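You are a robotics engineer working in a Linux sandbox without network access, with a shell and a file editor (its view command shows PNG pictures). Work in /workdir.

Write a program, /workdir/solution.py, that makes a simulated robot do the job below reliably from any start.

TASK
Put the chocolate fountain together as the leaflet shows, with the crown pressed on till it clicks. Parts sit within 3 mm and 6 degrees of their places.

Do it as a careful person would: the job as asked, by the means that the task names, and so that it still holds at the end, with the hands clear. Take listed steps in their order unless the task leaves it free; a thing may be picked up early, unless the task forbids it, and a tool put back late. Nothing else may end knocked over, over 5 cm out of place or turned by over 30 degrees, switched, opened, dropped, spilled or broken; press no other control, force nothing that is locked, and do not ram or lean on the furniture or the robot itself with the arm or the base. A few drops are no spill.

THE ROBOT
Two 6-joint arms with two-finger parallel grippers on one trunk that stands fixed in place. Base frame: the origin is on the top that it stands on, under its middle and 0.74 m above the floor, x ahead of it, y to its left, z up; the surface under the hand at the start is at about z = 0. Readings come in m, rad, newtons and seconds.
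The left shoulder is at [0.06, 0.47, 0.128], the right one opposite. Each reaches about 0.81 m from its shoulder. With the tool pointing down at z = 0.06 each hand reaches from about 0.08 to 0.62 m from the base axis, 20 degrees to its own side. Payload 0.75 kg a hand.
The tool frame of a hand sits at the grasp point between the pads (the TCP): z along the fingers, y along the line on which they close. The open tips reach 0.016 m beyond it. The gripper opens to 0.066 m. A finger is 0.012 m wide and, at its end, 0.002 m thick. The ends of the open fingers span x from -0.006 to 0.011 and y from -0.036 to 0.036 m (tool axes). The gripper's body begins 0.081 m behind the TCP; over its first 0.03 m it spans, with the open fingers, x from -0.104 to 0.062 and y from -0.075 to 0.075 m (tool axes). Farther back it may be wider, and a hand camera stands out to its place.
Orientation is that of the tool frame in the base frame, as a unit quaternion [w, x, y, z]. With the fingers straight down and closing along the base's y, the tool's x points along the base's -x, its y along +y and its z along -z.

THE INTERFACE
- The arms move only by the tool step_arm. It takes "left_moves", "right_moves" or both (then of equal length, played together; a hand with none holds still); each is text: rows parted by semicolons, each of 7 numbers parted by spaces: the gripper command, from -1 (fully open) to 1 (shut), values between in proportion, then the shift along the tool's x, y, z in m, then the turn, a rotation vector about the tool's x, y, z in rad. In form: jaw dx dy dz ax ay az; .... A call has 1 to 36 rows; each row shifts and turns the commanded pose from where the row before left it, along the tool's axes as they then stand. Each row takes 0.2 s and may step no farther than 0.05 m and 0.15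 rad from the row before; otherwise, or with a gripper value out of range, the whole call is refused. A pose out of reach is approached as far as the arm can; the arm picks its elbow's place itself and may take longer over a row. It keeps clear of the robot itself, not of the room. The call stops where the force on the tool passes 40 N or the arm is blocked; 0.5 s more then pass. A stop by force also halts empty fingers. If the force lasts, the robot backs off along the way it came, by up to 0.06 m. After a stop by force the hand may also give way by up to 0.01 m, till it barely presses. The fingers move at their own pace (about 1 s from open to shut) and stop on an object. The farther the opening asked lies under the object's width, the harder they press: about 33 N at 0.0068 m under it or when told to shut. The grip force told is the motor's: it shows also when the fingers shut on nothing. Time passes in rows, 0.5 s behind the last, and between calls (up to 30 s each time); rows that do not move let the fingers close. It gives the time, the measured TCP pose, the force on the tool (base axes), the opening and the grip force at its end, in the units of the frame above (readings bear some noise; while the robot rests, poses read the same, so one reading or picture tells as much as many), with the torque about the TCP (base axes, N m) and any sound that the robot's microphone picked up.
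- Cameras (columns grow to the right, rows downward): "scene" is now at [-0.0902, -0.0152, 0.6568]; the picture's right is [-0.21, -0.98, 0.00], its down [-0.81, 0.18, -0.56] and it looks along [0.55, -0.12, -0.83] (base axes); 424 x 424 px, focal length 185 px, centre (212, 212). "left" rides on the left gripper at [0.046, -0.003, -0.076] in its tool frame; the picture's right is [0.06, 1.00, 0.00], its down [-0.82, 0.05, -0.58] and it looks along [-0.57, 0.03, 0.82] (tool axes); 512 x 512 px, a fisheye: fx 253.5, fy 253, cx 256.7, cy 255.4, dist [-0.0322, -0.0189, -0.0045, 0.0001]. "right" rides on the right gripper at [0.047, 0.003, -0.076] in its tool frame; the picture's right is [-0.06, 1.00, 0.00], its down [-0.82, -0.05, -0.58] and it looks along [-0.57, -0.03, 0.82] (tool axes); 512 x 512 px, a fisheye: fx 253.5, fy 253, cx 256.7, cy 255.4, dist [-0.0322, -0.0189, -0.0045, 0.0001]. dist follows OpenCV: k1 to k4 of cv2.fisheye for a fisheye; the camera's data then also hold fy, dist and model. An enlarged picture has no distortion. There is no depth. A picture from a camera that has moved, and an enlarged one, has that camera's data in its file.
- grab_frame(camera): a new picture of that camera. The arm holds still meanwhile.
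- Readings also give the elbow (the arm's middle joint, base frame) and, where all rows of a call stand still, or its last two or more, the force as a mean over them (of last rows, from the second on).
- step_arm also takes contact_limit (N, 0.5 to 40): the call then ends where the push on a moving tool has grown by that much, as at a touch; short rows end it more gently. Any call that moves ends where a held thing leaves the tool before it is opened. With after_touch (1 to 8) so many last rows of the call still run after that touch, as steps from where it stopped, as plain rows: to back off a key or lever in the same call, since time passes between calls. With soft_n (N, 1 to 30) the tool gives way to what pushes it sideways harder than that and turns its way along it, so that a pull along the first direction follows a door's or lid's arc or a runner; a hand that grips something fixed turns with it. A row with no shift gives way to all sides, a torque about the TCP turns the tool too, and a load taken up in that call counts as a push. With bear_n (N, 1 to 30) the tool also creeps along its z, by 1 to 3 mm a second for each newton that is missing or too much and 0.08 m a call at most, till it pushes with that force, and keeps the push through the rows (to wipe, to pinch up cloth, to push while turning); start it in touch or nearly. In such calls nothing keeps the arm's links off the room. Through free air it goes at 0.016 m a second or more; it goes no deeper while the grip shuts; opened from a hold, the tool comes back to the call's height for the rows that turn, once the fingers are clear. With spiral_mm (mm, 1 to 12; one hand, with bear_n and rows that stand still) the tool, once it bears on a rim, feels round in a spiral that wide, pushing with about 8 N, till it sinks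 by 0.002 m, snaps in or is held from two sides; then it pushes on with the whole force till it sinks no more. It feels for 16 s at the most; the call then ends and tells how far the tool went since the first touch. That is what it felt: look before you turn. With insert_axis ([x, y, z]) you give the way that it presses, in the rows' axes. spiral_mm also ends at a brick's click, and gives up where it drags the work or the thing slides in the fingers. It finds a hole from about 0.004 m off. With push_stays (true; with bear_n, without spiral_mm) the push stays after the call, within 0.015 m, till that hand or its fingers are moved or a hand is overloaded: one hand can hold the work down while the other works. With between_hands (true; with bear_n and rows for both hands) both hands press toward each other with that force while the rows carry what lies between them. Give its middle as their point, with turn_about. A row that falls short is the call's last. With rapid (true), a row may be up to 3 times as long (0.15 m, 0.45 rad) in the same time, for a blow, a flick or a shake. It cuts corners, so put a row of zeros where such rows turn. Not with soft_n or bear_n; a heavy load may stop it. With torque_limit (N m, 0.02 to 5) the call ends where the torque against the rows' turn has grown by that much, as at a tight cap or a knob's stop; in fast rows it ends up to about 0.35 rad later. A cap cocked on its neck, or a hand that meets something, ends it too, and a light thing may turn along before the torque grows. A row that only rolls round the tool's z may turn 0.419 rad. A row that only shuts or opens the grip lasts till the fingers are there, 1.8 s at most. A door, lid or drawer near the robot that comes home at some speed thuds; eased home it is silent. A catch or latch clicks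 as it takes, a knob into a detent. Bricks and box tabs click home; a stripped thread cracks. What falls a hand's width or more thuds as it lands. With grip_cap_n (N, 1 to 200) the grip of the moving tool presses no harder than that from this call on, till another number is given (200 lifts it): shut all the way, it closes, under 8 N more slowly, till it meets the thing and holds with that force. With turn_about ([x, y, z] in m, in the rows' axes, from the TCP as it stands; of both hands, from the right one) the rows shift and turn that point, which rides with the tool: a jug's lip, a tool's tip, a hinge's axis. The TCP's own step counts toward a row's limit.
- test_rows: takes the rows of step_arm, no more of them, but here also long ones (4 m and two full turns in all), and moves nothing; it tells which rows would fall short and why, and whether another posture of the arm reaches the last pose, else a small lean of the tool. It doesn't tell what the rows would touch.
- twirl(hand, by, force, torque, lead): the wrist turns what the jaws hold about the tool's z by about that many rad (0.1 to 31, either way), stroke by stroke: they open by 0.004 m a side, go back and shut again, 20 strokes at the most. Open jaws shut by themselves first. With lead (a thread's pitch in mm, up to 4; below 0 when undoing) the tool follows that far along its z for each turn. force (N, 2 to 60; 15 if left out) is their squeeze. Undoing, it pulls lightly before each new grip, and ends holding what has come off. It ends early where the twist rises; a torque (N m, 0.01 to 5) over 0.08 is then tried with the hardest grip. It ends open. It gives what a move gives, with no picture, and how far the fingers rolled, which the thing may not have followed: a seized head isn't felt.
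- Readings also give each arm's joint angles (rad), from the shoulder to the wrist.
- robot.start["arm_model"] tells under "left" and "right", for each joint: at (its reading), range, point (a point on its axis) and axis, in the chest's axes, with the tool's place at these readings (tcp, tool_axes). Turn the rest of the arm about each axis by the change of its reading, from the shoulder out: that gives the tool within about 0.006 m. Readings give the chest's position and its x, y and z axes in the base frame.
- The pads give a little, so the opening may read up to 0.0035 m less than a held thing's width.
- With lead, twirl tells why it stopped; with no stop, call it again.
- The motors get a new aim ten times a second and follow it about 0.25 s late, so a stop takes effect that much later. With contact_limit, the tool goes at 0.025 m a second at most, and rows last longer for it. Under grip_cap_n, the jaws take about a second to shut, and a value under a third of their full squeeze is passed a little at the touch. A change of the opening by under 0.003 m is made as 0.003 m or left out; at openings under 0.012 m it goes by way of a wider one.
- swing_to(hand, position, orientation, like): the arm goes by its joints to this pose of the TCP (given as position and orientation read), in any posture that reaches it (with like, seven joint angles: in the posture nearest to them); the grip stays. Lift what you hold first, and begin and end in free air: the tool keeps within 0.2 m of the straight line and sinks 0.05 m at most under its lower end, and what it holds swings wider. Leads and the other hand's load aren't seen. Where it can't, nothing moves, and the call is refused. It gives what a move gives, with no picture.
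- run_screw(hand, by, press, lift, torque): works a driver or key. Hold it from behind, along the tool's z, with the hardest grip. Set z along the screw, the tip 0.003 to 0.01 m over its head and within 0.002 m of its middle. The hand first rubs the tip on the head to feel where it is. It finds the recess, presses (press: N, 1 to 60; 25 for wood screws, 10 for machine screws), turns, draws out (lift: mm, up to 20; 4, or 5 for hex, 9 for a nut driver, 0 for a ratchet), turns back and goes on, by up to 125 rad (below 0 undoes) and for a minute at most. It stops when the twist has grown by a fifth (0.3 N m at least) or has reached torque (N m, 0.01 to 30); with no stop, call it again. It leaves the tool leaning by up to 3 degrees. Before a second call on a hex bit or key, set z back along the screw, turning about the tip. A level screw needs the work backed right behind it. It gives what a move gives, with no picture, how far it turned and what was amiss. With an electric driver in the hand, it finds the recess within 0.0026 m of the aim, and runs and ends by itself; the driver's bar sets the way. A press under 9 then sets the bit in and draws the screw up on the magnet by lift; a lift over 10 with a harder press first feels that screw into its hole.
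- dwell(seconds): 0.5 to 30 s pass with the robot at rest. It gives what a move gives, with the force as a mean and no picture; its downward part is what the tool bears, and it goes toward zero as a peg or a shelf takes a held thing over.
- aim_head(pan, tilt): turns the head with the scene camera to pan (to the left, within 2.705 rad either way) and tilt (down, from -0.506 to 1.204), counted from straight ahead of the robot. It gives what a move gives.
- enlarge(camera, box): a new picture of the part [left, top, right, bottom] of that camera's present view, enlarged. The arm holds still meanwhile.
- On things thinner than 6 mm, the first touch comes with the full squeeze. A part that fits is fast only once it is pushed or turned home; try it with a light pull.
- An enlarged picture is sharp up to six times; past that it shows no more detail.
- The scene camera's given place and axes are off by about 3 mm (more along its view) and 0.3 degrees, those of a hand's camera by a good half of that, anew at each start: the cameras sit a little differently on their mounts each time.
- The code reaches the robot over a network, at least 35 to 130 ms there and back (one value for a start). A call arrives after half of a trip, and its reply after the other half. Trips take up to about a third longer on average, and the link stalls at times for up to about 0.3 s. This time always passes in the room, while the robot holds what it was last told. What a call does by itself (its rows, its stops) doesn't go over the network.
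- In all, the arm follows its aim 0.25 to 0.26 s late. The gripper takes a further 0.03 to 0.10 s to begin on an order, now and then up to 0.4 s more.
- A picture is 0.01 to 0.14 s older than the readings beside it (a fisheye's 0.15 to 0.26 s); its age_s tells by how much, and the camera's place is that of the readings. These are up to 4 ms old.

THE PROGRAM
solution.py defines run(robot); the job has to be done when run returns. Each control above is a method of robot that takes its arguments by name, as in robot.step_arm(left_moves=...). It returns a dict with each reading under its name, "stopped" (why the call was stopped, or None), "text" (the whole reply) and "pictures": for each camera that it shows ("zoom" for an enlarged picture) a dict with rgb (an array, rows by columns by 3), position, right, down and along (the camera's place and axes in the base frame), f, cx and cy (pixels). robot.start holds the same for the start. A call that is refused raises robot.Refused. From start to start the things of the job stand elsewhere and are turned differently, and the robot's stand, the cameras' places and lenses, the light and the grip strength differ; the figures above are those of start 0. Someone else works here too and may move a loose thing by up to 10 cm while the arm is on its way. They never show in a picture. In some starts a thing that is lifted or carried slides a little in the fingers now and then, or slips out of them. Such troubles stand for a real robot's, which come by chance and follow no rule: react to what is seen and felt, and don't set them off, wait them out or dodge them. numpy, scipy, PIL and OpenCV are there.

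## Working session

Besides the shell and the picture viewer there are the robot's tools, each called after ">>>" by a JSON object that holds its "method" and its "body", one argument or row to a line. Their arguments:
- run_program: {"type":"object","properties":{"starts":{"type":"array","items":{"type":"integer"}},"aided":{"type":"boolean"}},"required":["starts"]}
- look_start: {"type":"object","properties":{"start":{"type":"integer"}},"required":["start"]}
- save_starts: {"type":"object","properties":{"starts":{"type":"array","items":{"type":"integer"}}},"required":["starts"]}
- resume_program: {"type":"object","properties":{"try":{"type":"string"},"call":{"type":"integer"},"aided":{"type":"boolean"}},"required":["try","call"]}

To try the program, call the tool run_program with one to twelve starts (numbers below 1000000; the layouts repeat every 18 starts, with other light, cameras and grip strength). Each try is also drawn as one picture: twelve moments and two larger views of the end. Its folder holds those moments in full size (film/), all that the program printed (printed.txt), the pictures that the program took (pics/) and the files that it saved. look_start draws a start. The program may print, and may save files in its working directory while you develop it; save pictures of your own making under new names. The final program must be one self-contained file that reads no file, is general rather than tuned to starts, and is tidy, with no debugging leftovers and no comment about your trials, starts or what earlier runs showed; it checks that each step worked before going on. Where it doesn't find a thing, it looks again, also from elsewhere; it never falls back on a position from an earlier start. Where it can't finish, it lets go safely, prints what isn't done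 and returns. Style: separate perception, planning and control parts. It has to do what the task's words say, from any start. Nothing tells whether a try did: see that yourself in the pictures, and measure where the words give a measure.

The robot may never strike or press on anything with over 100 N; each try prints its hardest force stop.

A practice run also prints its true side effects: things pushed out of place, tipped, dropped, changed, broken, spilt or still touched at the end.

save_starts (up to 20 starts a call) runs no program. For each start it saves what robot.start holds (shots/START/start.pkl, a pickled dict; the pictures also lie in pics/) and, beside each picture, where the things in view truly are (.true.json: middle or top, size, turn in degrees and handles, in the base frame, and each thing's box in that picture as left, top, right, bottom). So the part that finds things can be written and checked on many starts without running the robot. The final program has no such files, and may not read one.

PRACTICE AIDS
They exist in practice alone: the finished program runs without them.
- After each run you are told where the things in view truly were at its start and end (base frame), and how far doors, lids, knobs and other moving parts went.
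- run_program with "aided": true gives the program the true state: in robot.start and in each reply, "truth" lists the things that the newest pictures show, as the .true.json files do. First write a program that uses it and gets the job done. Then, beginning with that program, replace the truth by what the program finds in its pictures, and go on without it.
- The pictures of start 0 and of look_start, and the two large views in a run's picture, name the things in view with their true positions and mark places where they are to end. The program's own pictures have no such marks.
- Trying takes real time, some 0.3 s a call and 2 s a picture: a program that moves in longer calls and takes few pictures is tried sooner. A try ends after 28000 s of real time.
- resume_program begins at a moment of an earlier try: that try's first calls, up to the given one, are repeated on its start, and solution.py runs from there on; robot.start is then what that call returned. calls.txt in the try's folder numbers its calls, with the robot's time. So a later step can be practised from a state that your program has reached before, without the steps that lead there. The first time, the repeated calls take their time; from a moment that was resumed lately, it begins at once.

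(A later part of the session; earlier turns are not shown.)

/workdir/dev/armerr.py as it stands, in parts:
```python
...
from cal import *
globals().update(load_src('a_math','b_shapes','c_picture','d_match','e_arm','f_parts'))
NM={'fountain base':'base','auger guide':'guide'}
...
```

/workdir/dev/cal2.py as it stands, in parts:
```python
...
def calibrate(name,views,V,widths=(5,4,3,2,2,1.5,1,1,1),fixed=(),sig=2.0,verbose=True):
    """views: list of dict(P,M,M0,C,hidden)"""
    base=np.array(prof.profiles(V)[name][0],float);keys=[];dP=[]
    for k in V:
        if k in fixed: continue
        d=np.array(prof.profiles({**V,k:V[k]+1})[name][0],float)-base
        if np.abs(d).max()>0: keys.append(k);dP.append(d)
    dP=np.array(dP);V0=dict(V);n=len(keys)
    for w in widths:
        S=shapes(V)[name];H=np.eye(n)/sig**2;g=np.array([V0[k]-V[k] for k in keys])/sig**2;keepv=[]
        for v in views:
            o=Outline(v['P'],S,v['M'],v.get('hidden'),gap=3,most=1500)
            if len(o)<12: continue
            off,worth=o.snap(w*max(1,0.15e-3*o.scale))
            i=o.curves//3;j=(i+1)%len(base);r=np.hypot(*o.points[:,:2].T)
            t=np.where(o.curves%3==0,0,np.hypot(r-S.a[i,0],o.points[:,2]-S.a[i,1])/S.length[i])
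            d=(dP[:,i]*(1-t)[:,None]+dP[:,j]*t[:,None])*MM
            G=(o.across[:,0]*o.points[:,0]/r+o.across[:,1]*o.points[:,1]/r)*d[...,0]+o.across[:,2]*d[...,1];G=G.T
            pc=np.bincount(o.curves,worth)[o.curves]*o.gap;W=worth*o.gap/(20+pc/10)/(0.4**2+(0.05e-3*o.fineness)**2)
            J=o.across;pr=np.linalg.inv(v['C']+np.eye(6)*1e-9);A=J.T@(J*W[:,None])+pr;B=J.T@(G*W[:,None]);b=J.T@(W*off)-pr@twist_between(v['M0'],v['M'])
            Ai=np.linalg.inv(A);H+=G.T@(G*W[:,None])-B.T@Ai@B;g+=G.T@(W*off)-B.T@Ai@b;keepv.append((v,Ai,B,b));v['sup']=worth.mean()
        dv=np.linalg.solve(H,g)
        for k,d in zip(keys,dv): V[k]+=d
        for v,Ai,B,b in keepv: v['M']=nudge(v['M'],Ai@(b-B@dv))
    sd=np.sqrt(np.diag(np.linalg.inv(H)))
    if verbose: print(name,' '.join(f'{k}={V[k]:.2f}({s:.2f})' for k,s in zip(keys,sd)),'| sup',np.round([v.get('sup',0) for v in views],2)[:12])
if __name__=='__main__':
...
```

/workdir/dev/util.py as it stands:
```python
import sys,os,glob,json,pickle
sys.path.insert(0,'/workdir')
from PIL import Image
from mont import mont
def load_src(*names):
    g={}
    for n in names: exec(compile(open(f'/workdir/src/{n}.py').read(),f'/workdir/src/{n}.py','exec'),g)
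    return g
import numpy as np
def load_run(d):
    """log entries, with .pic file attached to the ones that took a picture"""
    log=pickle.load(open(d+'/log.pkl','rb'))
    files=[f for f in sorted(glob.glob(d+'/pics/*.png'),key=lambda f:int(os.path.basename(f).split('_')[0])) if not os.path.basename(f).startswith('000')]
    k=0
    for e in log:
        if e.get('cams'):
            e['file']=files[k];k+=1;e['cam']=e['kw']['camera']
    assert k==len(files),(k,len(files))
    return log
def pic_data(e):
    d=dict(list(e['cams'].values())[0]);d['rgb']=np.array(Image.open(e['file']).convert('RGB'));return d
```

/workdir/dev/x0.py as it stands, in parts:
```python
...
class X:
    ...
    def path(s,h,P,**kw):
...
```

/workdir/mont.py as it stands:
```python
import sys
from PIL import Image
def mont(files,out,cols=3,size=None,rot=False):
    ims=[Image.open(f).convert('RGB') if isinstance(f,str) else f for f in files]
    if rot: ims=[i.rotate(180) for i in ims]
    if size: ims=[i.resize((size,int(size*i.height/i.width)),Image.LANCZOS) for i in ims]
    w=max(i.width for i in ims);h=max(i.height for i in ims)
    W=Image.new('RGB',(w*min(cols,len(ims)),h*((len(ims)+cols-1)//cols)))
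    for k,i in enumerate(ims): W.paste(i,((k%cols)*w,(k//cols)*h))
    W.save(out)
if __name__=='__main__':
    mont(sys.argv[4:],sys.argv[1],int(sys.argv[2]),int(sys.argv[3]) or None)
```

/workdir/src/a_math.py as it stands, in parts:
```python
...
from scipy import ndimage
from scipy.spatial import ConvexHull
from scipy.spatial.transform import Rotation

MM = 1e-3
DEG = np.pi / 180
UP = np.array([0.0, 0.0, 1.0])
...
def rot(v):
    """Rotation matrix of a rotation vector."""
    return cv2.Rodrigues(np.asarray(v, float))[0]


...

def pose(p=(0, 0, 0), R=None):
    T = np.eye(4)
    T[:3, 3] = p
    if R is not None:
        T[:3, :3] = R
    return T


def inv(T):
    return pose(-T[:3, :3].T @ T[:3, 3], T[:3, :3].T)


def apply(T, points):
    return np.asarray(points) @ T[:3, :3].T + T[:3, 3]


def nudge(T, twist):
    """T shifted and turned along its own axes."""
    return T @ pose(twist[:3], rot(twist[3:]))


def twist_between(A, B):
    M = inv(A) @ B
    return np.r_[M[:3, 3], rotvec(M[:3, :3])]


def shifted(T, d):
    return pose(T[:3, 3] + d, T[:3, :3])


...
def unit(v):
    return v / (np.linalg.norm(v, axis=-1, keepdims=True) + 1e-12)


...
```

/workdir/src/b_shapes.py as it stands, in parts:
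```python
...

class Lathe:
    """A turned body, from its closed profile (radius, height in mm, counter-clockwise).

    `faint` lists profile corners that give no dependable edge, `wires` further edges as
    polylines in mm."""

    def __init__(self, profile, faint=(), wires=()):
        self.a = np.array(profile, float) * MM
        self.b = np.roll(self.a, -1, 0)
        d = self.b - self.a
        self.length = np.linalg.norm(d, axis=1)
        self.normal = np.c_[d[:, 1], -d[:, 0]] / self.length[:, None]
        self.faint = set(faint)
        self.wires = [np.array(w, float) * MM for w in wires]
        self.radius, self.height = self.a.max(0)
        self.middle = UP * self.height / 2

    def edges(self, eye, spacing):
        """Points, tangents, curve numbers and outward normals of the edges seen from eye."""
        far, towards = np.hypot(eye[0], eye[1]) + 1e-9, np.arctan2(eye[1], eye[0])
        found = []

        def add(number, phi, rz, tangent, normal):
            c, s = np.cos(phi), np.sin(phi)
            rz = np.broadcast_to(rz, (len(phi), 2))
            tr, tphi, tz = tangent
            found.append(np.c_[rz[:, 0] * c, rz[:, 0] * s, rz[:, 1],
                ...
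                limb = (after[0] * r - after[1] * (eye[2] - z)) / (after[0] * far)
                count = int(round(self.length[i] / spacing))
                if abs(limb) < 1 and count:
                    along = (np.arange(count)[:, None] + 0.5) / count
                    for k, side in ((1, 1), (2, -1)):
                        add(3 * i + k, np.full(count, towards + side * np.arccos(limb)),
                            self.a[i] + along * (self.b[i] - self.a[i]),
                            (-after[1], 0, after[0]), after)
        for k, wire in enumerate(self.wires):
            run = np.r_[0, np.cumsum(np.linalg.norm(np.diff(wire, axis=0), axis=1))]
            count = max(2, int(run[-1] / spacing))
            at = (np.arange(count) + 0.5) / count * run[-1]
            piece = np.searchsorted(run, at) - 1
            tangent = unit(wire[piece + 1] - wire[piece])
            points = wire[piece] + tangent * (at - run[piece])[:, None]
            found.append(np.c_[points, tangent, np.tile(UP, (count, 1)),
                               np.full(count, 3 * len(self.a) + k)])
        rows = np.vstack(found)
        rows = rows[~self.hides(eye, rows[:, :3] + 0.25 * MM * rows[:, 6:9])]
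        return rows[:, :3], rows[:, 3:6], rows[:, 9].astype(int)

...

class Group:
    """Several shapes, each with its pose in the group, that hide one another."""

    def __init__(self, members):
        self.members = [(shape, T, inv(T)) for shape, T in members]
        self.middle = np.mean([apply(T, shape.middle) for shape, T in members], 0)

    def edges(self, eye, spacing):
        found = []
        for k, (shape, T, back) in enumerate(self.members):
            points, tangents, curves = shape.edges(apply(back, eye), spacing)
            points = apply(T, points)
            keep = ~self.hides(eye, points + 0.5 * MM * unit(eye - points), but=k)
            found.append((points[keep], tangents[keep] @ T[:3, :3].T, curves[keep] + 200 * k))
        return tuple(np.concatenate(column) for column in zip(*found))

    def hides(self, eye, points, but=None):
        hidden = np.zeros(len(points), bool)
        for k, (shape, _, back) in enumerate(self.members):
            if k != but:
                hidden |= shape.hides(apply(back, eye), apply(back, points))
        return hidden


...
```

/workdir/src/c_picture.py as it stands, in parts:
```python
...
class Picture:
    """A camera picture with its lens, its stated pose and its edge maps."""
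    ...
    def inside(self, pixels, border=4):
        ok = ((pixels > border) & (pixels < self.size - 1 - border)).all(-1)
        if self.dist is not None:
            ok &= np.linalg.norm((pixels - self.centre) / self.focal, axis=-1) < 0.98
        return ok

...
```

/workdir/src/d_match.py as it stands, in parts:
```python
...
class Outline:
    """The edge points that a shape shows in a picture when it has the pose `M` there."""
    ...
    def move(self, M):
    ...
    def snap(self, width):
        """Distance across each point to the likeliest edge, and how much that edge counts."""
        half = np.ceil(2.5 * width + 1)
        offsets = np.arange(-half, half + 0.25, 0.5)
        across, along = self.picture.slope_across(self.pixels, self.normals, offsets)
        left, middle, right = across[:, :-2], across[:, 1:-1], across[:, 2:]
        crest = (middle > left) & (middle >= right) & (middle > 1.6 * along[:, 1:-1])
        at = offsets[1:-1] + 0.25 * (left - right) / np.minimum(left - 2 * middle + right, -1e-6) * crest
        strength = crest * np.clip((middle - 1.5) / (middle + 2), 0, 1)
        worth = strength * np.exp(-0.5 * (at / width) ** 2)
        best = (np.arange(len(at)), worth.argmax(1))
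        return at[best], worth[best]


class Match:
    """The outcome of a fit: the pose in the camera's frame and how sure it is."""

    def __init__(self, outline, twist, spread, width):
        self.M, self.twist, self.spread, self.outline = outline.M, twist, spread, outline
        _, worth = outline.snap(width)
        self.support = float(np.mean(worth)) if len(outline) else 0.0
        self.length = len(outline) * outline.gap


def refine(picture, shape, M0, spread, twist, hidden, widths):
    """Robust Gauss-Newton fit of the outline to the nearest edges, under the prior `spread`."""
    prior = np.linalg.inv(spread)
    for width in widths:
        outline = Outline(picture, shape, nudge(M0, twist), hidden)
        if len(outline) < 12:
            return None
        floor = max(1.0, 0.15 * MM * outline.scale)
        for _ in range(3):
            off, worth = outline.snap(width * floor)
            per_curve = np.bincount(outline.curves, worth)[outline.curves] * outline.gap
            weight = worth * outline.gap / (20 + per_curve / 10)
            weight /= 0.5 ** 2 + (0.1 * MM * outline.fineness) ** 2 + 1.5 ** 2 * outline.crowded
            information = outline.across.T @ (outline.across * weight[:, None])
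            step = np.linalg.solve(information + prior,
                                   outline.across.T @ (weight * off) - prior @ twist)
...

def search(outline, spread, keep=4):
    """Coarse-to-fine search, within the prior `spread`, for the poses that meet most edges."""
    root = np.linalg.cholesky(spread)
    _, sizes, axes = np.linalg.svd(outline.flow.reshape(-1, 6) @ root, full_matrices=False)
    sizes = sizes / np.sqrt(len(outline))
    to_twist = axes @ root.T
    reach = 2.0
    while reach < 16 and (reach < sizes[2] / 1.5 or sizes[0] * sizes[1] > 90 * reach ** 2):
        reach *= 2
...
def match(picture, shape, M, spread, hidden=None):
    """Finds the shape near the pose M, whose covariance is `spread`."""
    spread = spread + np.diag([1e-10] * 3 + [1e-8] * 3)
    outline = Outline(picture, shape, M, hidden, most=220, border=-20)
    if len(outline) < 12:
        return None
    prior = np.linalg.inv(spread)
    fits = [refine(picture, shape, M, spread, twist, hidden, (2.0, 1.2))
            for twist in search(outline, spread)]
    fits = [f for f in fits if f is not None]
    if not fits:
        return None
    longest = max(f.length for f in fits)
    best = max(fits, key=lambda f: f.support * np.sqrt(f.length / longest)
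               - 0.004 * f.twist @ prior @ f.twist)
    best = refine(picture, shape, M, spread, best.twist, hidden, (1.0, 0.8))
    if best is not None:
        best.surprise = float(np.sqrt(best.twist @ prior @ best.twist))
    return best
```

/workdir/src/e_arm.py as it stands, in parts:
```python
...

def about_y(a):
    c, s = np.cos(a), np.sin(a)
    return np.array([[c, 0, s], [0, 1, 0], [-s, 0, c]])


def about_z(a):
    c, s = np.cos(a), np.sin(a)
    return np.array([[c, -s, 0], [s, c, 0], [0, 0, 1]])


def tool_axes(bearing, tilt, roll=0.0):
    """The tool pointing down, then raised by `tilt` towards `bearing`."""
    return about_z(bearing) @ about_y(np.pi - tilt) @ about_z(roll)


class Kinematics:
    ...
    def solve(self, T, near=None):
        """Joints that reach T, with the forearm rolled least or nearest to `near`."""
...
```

View /workdir/pics/a.png

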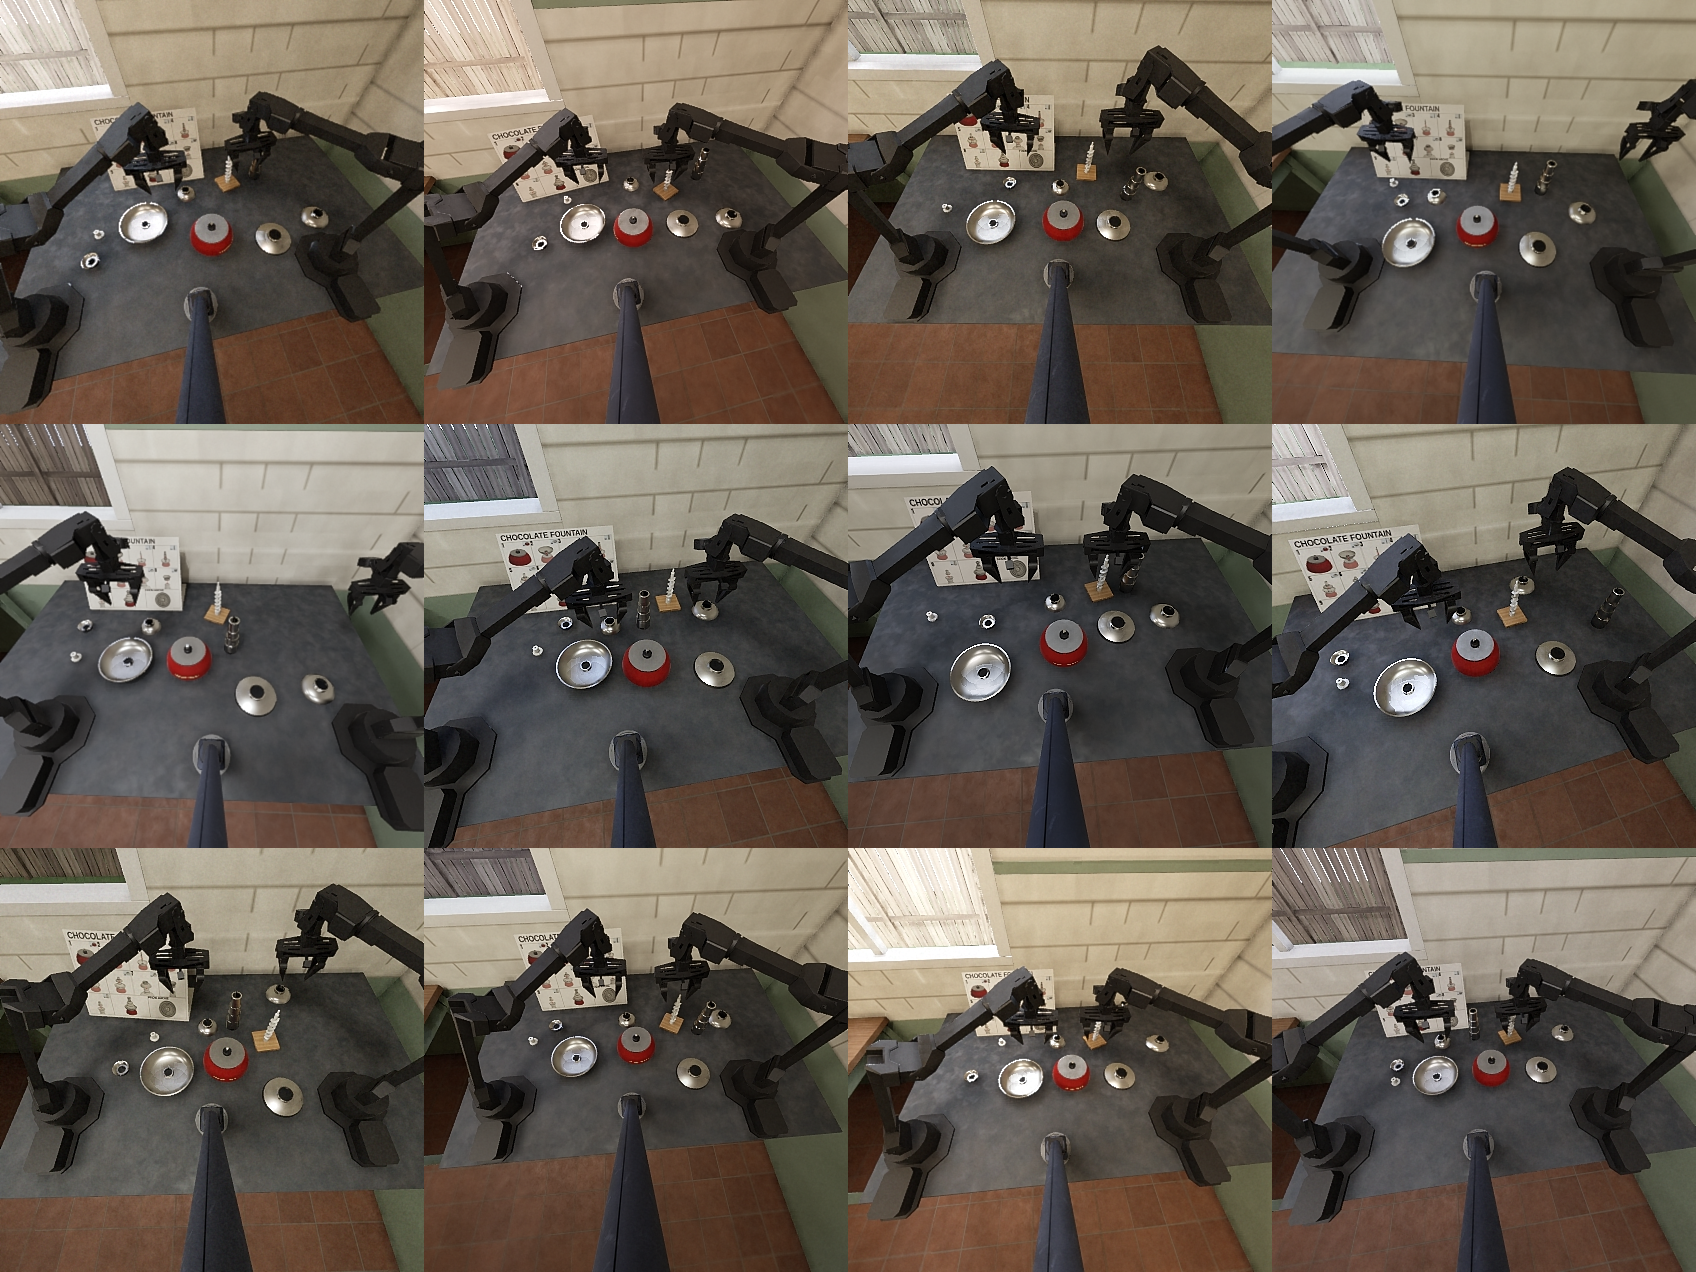

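View /workdir/pics/b.png

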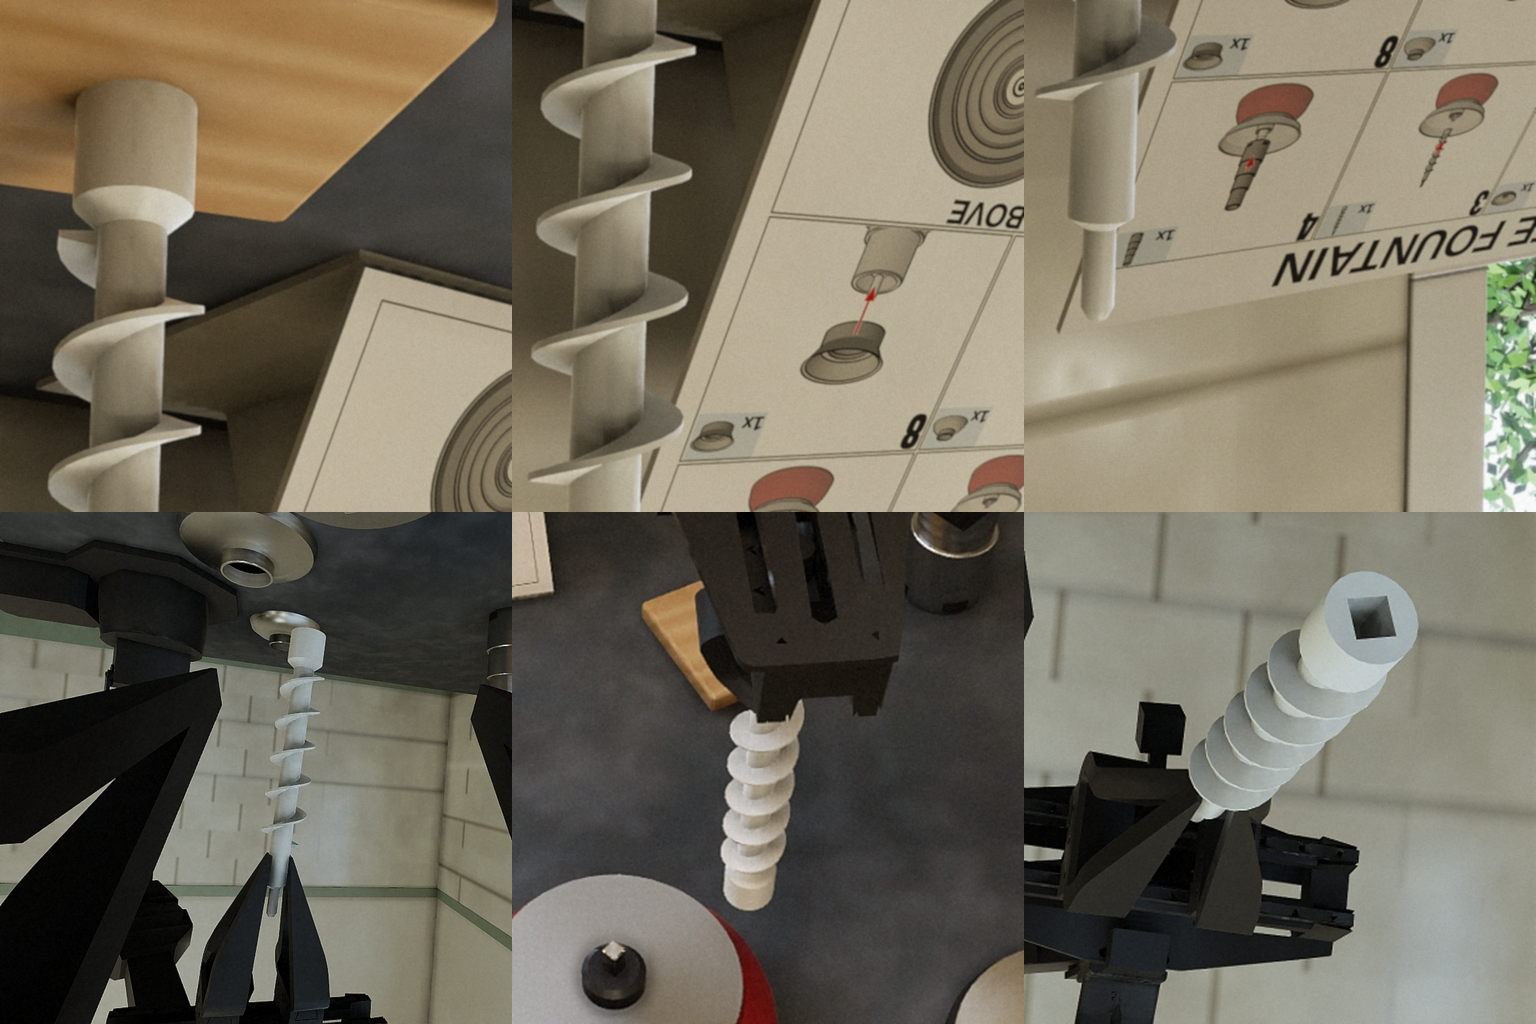

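```bash
cd /workdir; python - <<'EOF'
import re
s=open('src/a_math.py').read()
s=s.replace("from scipy.spatial import ConvexHull\n","from scipy.spatial import ConvexHull, cKDTree\n")
s=s.replace('''def shifted(T, d):''','''def adjoint(T):
    """Takes twists along T's own axes to the axes in which T is given."""
    R = T[:3, :3]
    return np.block([[R, np.cross(T[:3, 3], R.T).T], [np.zeros((3, 3)), R]])


def scatter(mm, degrees):
    """Covariance of a twist, from its standard deviations."""
    return np.diag(np.r_[np.ones(3) * mm * MM, np.ones(3) * degrees * DEG] ** 2)


def shifted(T, d):''')
s=s.replace('''def pose(p=(0, 0, 0), R=None):''','''def about_y(a):
    c, s = np.cos(a), np.sin(a)
    return np.array([[c, 0, s], [0, 1, 0], [-s, 0, c]])


def about_z(a):
    c, s = np.cos(a), np.sin(a)
    return np.array([[c, -s, 0], [s, c, 0], [0, 0, 1]])


def pose(p=(0, 0, 0), R=None):''')
open('src/a_math.py','w').write(s)
s=open('src/e_arm.py').read()
s=s[:s.index('def about_y')]+s[s.index('def tool_axes'):]
open('src/e_arm.py','w').write(s)

s=open('src/b_shapes.py').read()
s=s.replace('''class Lathe:
    """A turned body, from its closed profile (radius, height in mm, counter-clockwise).

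    `faint` lists profile corners that give no dependable edge, `wires` further edges as
    polylines in mm."""

    def __init__(self, profile, faint=(), wires=()):''','''def along_line(line, spacing):
    """Evenly spaced points of a polyline, and its direction at each."""
    run = np.r_[0, np.cumsum(np.linalg.norm(np.diff(line, axis=0), axis=1))]
    count = max(1, int(round(run[-1] / spacing)))
    at = (np.arange(count) + 0.5) / count * run[-1]
    piece = np.searchsorted(run, at) - 1
    tangents = unit(line[piece + 1] - line[piece])
    return line[piece] + tangents * (at - run[piece])[:, None], tangents


class Lathe:
    """A turned body, from its closed profile (radius, height in mm, counter-clockwise).

    `faint` lists the profile's corners that give no dependable edge."""

    def __init__(self, profile, faint=()):''')
s=s.replace('''        self.wires = [np.array(w, float) * MM for w in wires]
''','')
a=s.index("        for k, wire in enumerate(self.wires):");b=s.index("        rows = np.vstack(found)")
s=s[:a]+s[b:]
s=s.replace('"""Points, tangents, curve numbers and outward normals of the edges seen from eye."""','"""Points, tangents and curve numbers of the edges seen from eye."""')
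a=s.index("class Group:")
s=s[:a].rstrip()+'''

    def surface(self, spacing):
        rings = np.vstack([self.a, along_line(np.vstack([self.a, self.a[:1]]), spacing)[0]])
        return np.array([(r * np.cos(phi), r * np.sin(phi), z) for r, z in rings for phi in
                         np.linspace(0, 2 * np.pi, int(2 * np.pi * r / spacing) + 3)[1:]])


class Screw:
    """A thin right-handed flight (mm) that rises from the height `start` on the x axis."""

    def __init__(self, inner, outer, start, pitch, turns, thickness):
        self.inner, self.outer, self.start = inner * MM, outer * MM, start * MM
        self.rise, self.sweep = pitch * MM / (2 * np.pi), turns * 2 * np.pi
        self.thickness = thickness * MM
        phi = np.linspace(0, self.sweep, int(48 * turns))
        rim = np.c_[self.outer * np.cos(phi), self.outer * np.sin(phi), self.start + self.rise * phi]
        root = rim * (inner / outer, inner / outer, 1)
        self.lines = [rim, np.array([root[0], rim[0]]), np.array([root[-1], rim[-1]])]
        self.middle = UP * rim[:, 2].mean()

    def edges(self, eye, spacing):
        found = []
        for k, (line, side) in enumerate(itertools.product(self.lines, (1, -1))):
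            points, tangents = along_line(line + side * UP * self.thickness / 2, spacing)
            outward = unit(points * (1, 1, 0))
            face = side * (UP - np.cross(UP, outward) * self.rise / self.outer)
            facing = [((eye - points) * n).sum(1) > 0 for n in (outward, face)]
            keep = (facing[0] | facing[1]) & ~self.hides(eye, points + MM * unit(eye - points))
            found.append((points[keep], tangents[keep], np.full(keep.sum(), k)))
        return tuple(np.concatenate(column) for column in zip(*found))

    def hides(self, eye, points):
        d = unit(eye - points)
        flat = (d[:, :2] ** 2).sum(1) + 1e-9
        nearest = -(points[:, :2] * d[:, :2]).sum(1) / flat
        half = nearest ** 2 - ((points[:, :2] ** 2).sum(1) - self.outer ** 2) / flat
        half = np.sqrt(np.maximum(half, 0))
        steps = np.maximum(nearest[:, None] + half[:, None] * np.linspace(-1, 1, 13), 0)
        x, y, z = np.moveaxis(points[:, None] + steps[..., None] * d[:, None], -1, 0)
        height = (z - self.start) / self.rise
        level = np.floor((height - np.unwrap(np.arctan2(y, x))) / (2 * np.pi))
        within = (height[:, 1:] > 0) & (height[:, 1:] < self.sweep)
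        return ((np.diff(level) != 0) & within).any(1)

    def surface(self, spacing):
        return along_line(self.lines[0], spacing)[0]


class Hull:
    """A convex body, from its corners in mm; edges show between the first `outlined` of them."""

    def __init__(self, corners, outlined=None):
        self.corners = np.array(corners, float) * MM
        hull = ConvexHull(self.corners)
        self.faces = self.corners[hull.simplices]
        self.planes = np.unique(np.round(hull.equations, 7), axis=0)
        self.middle = (self.corners.min(0) + self.corners.max(0)) / 2
        self.reach = np.linalg.norm(self.corners - self.middle, axis=1).max()
        self.creases = []
        for i, others in enumerate(hull.neighbors):
            for k in others[others > i]:
                ends = np.intersect1d(hull.simplices[i], hull.simplices[k])
                normals = hull.equations[[i, k], :3]
                if normals[0] @ normals[1] < 0.999 and ends.max() < (outlined or len(corners)):
                    self.creases.append((self.corners[ends], normals))

    @classmethod
    def box(cls, x, y, z):
        return cls(list(itertools.product(x, y, z)))

    def distance(self, points):
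        """A lower bound of the points' distance; below zero inside."""
        return (points @ self.planes[:, :3].T + self.planes[:, 3]).max(-1)

    def edges(self, eye, spacing):
        found = [(np.zeros((0, 3)), np.zeros((0, 3)), np.zeros(0, int))]
        for k, (ends, normals) in enumerate(self.creases):
            if (normals @ (eye - ends[0]) > 0).any():
                points, tangents = along_line(ends, spacing)
                found.append((points, tangents, np.full(len(points), k)))
        return tuple(np.concatenate(column) for column in zip(*found))

    def hides(self, eye, points, margin=0.0):
        start = points @ self.planes[:, :3].T + self.planes[:, 3] - margin
        rate = (eye - points) @ self.planes[:, :3].T + 1e-12
        t = -start / rate
        enter = np.where(rate < 0, t, 0).max(1)
        leave = np.where(rate > 0, t, 1).min(1)
        return np.maximum(enter, 0) < np.minimum(leave, 1)

    def surface(self, spacing):
        points = []
        for face in self.faces:
            n = int(np.linalg.norm(face - np.roll(face, 1, 0), axis=1).max() / spacing) + 1
            points.append(np.array([(i, k, n - i - k) for i in range(n + 1)
                                    for k in range(n + 1 - i)]) @ face / n)
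        points = np.vstack([self.corners] + points)
        return points[np.unique(np.rint(points / (0.7 * spacing)), axis=0, return_index=True)[1]]


class Group:
    """Several shapes, each with its pose in the group, that hide one another."""

    def __init__(self, members):
        self.members = [(shape, T, inv(T)) for shape, T in members]
        self.middle = np.mean([apply(T, shape.middle) for shape, T in members], 0)

    @classmethod
    def of(cls, *shapes):
        return cls([(shape, pose()) for shape in shapes])

    def edges(self, eye, spacing):
        found, first = [], 0
        for k, (shape, T, back) in enumerate(self.members):
            points, tangents, curves = shape.edges(apply(back, eye), spacing)
            points = apply(T, points)
            keep = ~self.hides(eye, points + 0.5 * MM * unit(eye - points), but=k)
            found.append((points[keep], tangents[keep] @ T[:3, :3].T, curves[keep] + first))
            first += 100 * (1 + curves.max(initial=0) // 100)
        return tuple(np.concatenate(column) for column in zip(*found))

    def hides(self, eye, points, but=None):
        hidden = np.zeros(len(points), bool)
        for k, (shape, _, back) in enumerate(self.members):
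            if k != but:
                hidden |= shape.hides(apply(back, eye), apply(back, points))
        return hidden

    def surface(self, spacing):
        return np.vstack([apply(T, shape.surface(spacing)) for shape, T, _ in self.members])
'''
open('src/b_shapes.py','w').write(s)

s=open('src/d_match.py').read()
a=s.index("class Match:");b=s.index("def search(")
s=s[:a]+'''class Match:
    """The outcome of a fit: the pose in the camera's frame, what the edges alone say about it
    (`information`, `pull`) and the share of the outline that lies on edges (`support`)."""

    def __init__(self, outline, twist, width):
        self.M, self.twist, self.outline = outline.M, twist, outline
        self.information, self.pull = outline.evidence(width)
        self.support = float(np.mean(outline.snap(outline.grain)[1]))
        self.length = len(outline) * outline.gap


def refine(picture, shape, M0, prior, twist, hidden, widths):
    """Robust Gauss-Newton fit of the outline to the nearest edges."""
    for width in widths:
        outline = Outline(picture, shape, nudge(M0, twist), hidden)
        if len(outline) < 12:
            return None
        for _ in range(3):
            information, pull = outline.evidence(width)
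            outline.move(nudge(outline.M, np.linalg.solve(information + prior, pull - prior @ twist)))
            twist = twist_between(M0, outline.M)
    return Match(outline, twist, width)


'''+s[b:]
s=s.replace('''        return at[best], worth[best]
''','''        return at[best], worth[best]

    def evidence(self, width):
        """Normal equations of the edges' distances. Errors along one curve are not independent,
        so a curve's weight levels off with its length."""
        off, worth = self.snap(width * self.grain)
        per_curve = np.bincount(self.curves, worth)[self.curves] * self.gap
        weight = worth * self.gap / (20 + per_curve / 10)
        weight /= 0.5 ** 2 + (0.1 * MM * self.fineness) ** 2 + 1.5 ** 2 * self.crowded
        return self.across.T @ (self.across * weight[:, None]), self.across.T @ (weight * off)
''')
s=s.replace('''        points, tangents, curves = shape.edges(''','''        self.grain = max(1.0, 0.15 * MM * self.scale)
        points, tangents, curves = shape.edges(''')
s=s.replace("refine(picture, shape, M, spread, twist","refine(picture, shape, M, prior, twist").replace("refine(picture, shape, M, spread, best.twist","refine(picture, shape, M, prior, best.twist")
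open('src/d_match.py','w').write(s)
EOF
cat > dev/gcal.py <<'EOF'
"""generic shape calibration: make(v)->shape ; views: dict(P,M,M0,C,hidden)"""
import sys,time; sys.path.insert(0,'/workdir/dev')
from util import *
G=load_src('a_math','b_shapes','c_picture','d_match');globals().update(G)
def quatR(q): return Rotation.from_quat([q[1],q[2],q[3],q[0]]).as_matrix()
def draw(P,outlines,size=512,gamma=0.7):
    k=size/P.size[0];im=cv2.resize((255*(P.rgb/255.)**gamma).astype(np.uint8),None,fx=k,fy=k,interpolation=cv2.INTER_CUBIC)
    for o in outlines:
        if o is None or not len(o): continue
        off,w=o.snap(o.grain)
        for u,ww in zip(o.pixels,w): cv2.circle(im,tuple(np.rint(((u+0.5)*k-0.5)*8).astype(int)),6,(0,255,0) if ww>0.2 else (255,0,0),-1,cv2.LINE_AA,3)
    return Image.fromarray(im)
def calibrate(make,V,keys,views,widths=(4,3,2,1.5,1,1),sig=2.0,step=0.1):
    V0=dict(V);n=len(keys)
    for w in widths:
        S=make(V);Sp=[make({**V,k:V[k]+step}) for k in keys];H=np.eye(n)/sig**2;g=np.array([V0[k]-V[k] for k in keys])/sig**2;keepv=[]
        for v in views:
            o=Outline(v['P'],S,v['M'],v.get('hidden'),gap=4,most=900)
            if len(o)<12: continue
            off,worth=o.snap(w*o.grain);eye=inv(v['M'])[:3,3];Gm=np.zeros((len(o),n));sp=max(4/o.scale,0.4*MM)
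            for i,s in enumerate(Sp):
                p,t,c=s.edges(eye,sp)
                if not len(p): continue
                d,j=cKDTree(np.c_[p,c]).query(np.c_[o.points,o.curves]);D=p[j]-o.points;tm=unit(t[j]+o.tangents*np.sign((t[j]*o.tangents).sum(1))[:,None]);D-=tm*(D*tm).sum(1)[:,None]
                Gm[:,i]=np.where(d<1.2*sp+2*step*MM,(o.across[:,:3]*D).sum(1)/step,0)
            pc=np.bincount(o.curves,worth)[o.curves]*o.gap;W=worth*o.gap/(20+pc/10)/(0.4**2+(0.05e-3*o.fineness)**2+1.5**2*o.crowded)
            J=o.across;pr=np.linalg.inv(v['C']+np.eye(6)*1e-9);A=J.T@(J*W[:,None])+pr;B=J.T@(Gm*W[:,None]);b=J.T@(W*off)-pr@twist_between(v['M0'],v['M'])
            Ai=np.linalg.inv(A);H+=Gm.T@(Gm*W[:,None])-B.T@Ai@B;g+=Gm.T@(W*off)-B.T@Ai@b;keepv.append((v,Ai,B,b));v['sup']=worth.mean();v['o']=o
        dv=np.linalg.solve(H,g)
        for k,d in zip(keys,dv): V[k]+=d
        for v,Ai,B,b in keepv: v['M']=nudge(v['M'],Ai@(b-B@dv))
    sd=np.sqrt(np.diag(np.linalg.inv(H)))
    print(' '.join(f'{k}={V[k]:.2f}({s:.2f})' for k,s in zip(keys,sd)),'| sup',np.round([v.get('sup',0) for v in views],2)[:14])
def true_pose(e,name,holder=None):
    t={t['name']:t for t in e['reply']['truth']}[name];R=rot([0,0,t['yaw']*DEG])
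    return pose(np.array(t['centre'])-R[:,2]*t['size'][2]/2,R)
def view(e,name,S,yaw=1e-4):
    P=Picture(pic_data(e));T=true_pose(e,name);M=inv(P.stated)@T
    cs=scatter(3,.3) if e['cam']=='scene' else scatter(5,3)
    A=adjoint(inv(M));C=A@cs@A.T+scatter(.5,np.array([.01,.01,yaw]))
    f=match(P,S,M,C);return dict(P=P,M=f.M,M0=M,C=C,f=f)
EOF
cat > dev/t6.py <<'EOF'
from gcal import *
L=load_run('runs/004_start0')
body=Lathe([(0, 0), (10.48, 0), (10.48, 18), (6, 22), (6, 149.3), (5, 150.3), (3.05, 150.3),(3.05, 165), (1.5, 168), (0, 168)], faint=[5, 7])
vs=[view(L[n],'auger',body) for n in (6,24,25,27)]
make=lambda v:Group([(body,pose()),(Screw(6,v['r'],v['z0'],v['p'],v['turns']/100,v['t']),pose(R=about_z(v['ph']/10)))])
best=[]
for ph in (0,):
 for z0 in np.arange(20,39,1.0):
  for p in np.arange(17,23,0.5):
    S=make(dict(r=13,z0=z0,p=p,turns=500,t=1.2,ph=ph));best.append((np.mean([Outline(v['P'],S,v['M'],most=200).snap(3)[1].mean() for v in vs[:2]]),z0,p))
best.sort(reverse=True);print(best[:5])
V=dict(r=13,z0=best[0][1],p=best[0][2],turns=500,t=1.2,ph=0)
calibrate(make,V,['r','z0','p','t'],vs)
ims=[draw(v['P'],[v['o']],500) for v in vs]
base=Lathe([(0, 0), (79.3, 0), (83.7, 6.6), (78.7, 35), (69, 56), (62, 66), (60, 66), (60, 70),(14.87, 70), (14.87, 80), (11.94, 83), (0, 83)], faint=[1])
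mk=lambda v:Group.of(base,Hull.box((-v['w'],v['w']),(-v['w'],v['w']),(83,v['h'])));V=dict(w=4,h=103)
vs=[view(L[n],'fountain base',mk(V),0.5) for n in (4,37,41)]
calibrate(mk,V,['w','h'],vs)
ims+=[draw(v['P'],[v['o']],500) for v in vs]
mont(ims,'pics/a.png',4)
print([t for t in L[3]['reply']['truth'] if t['name'] in('leaflet','drying peg','auger')])
EOF
python dev/t6.py
```

```text
[(np.float64(0.7391864526190342), np.float64(23.0), np.float64(21.0)), (np.float64(0.7391418835119433), np.float64(24.0), np.float64(20.5)), (np.float64(0.7320221128499318), np.float64(25.0), np.float64(20.5)), (np.float64(0.7204257311818606), np.float64(24.0), np.float64(21.0)), (np.float64(0.7100321588411744), np.float64(22.0), np.float64(21.5))]
r=12.87(0.05) z0=23.80(0.07) p=20.81(0.03) t=1.13(0.06) | sup [0.71 0.55 0.62 0.48]
w=3.77(0.02) h=99.67(0.11) | sup [0.67 0.58 0.65]
[{'name': 'auger', 'centre': [0.499, -0.214, 0.098], 'size': [0.026, 0.026, 0.168], 'yaw': -74.0, 'tilt': 0, 'foot_top_z': [0.014, 0.182]}, {'name': 'drying peg', 'centre': [0.499, -0.214, 0.015], 'size': [0.09, 0.09, 0.029], 'yaw': -74.0, 'tilt': 0, 'foot_top_z': [0.0, 0.029]}]
```

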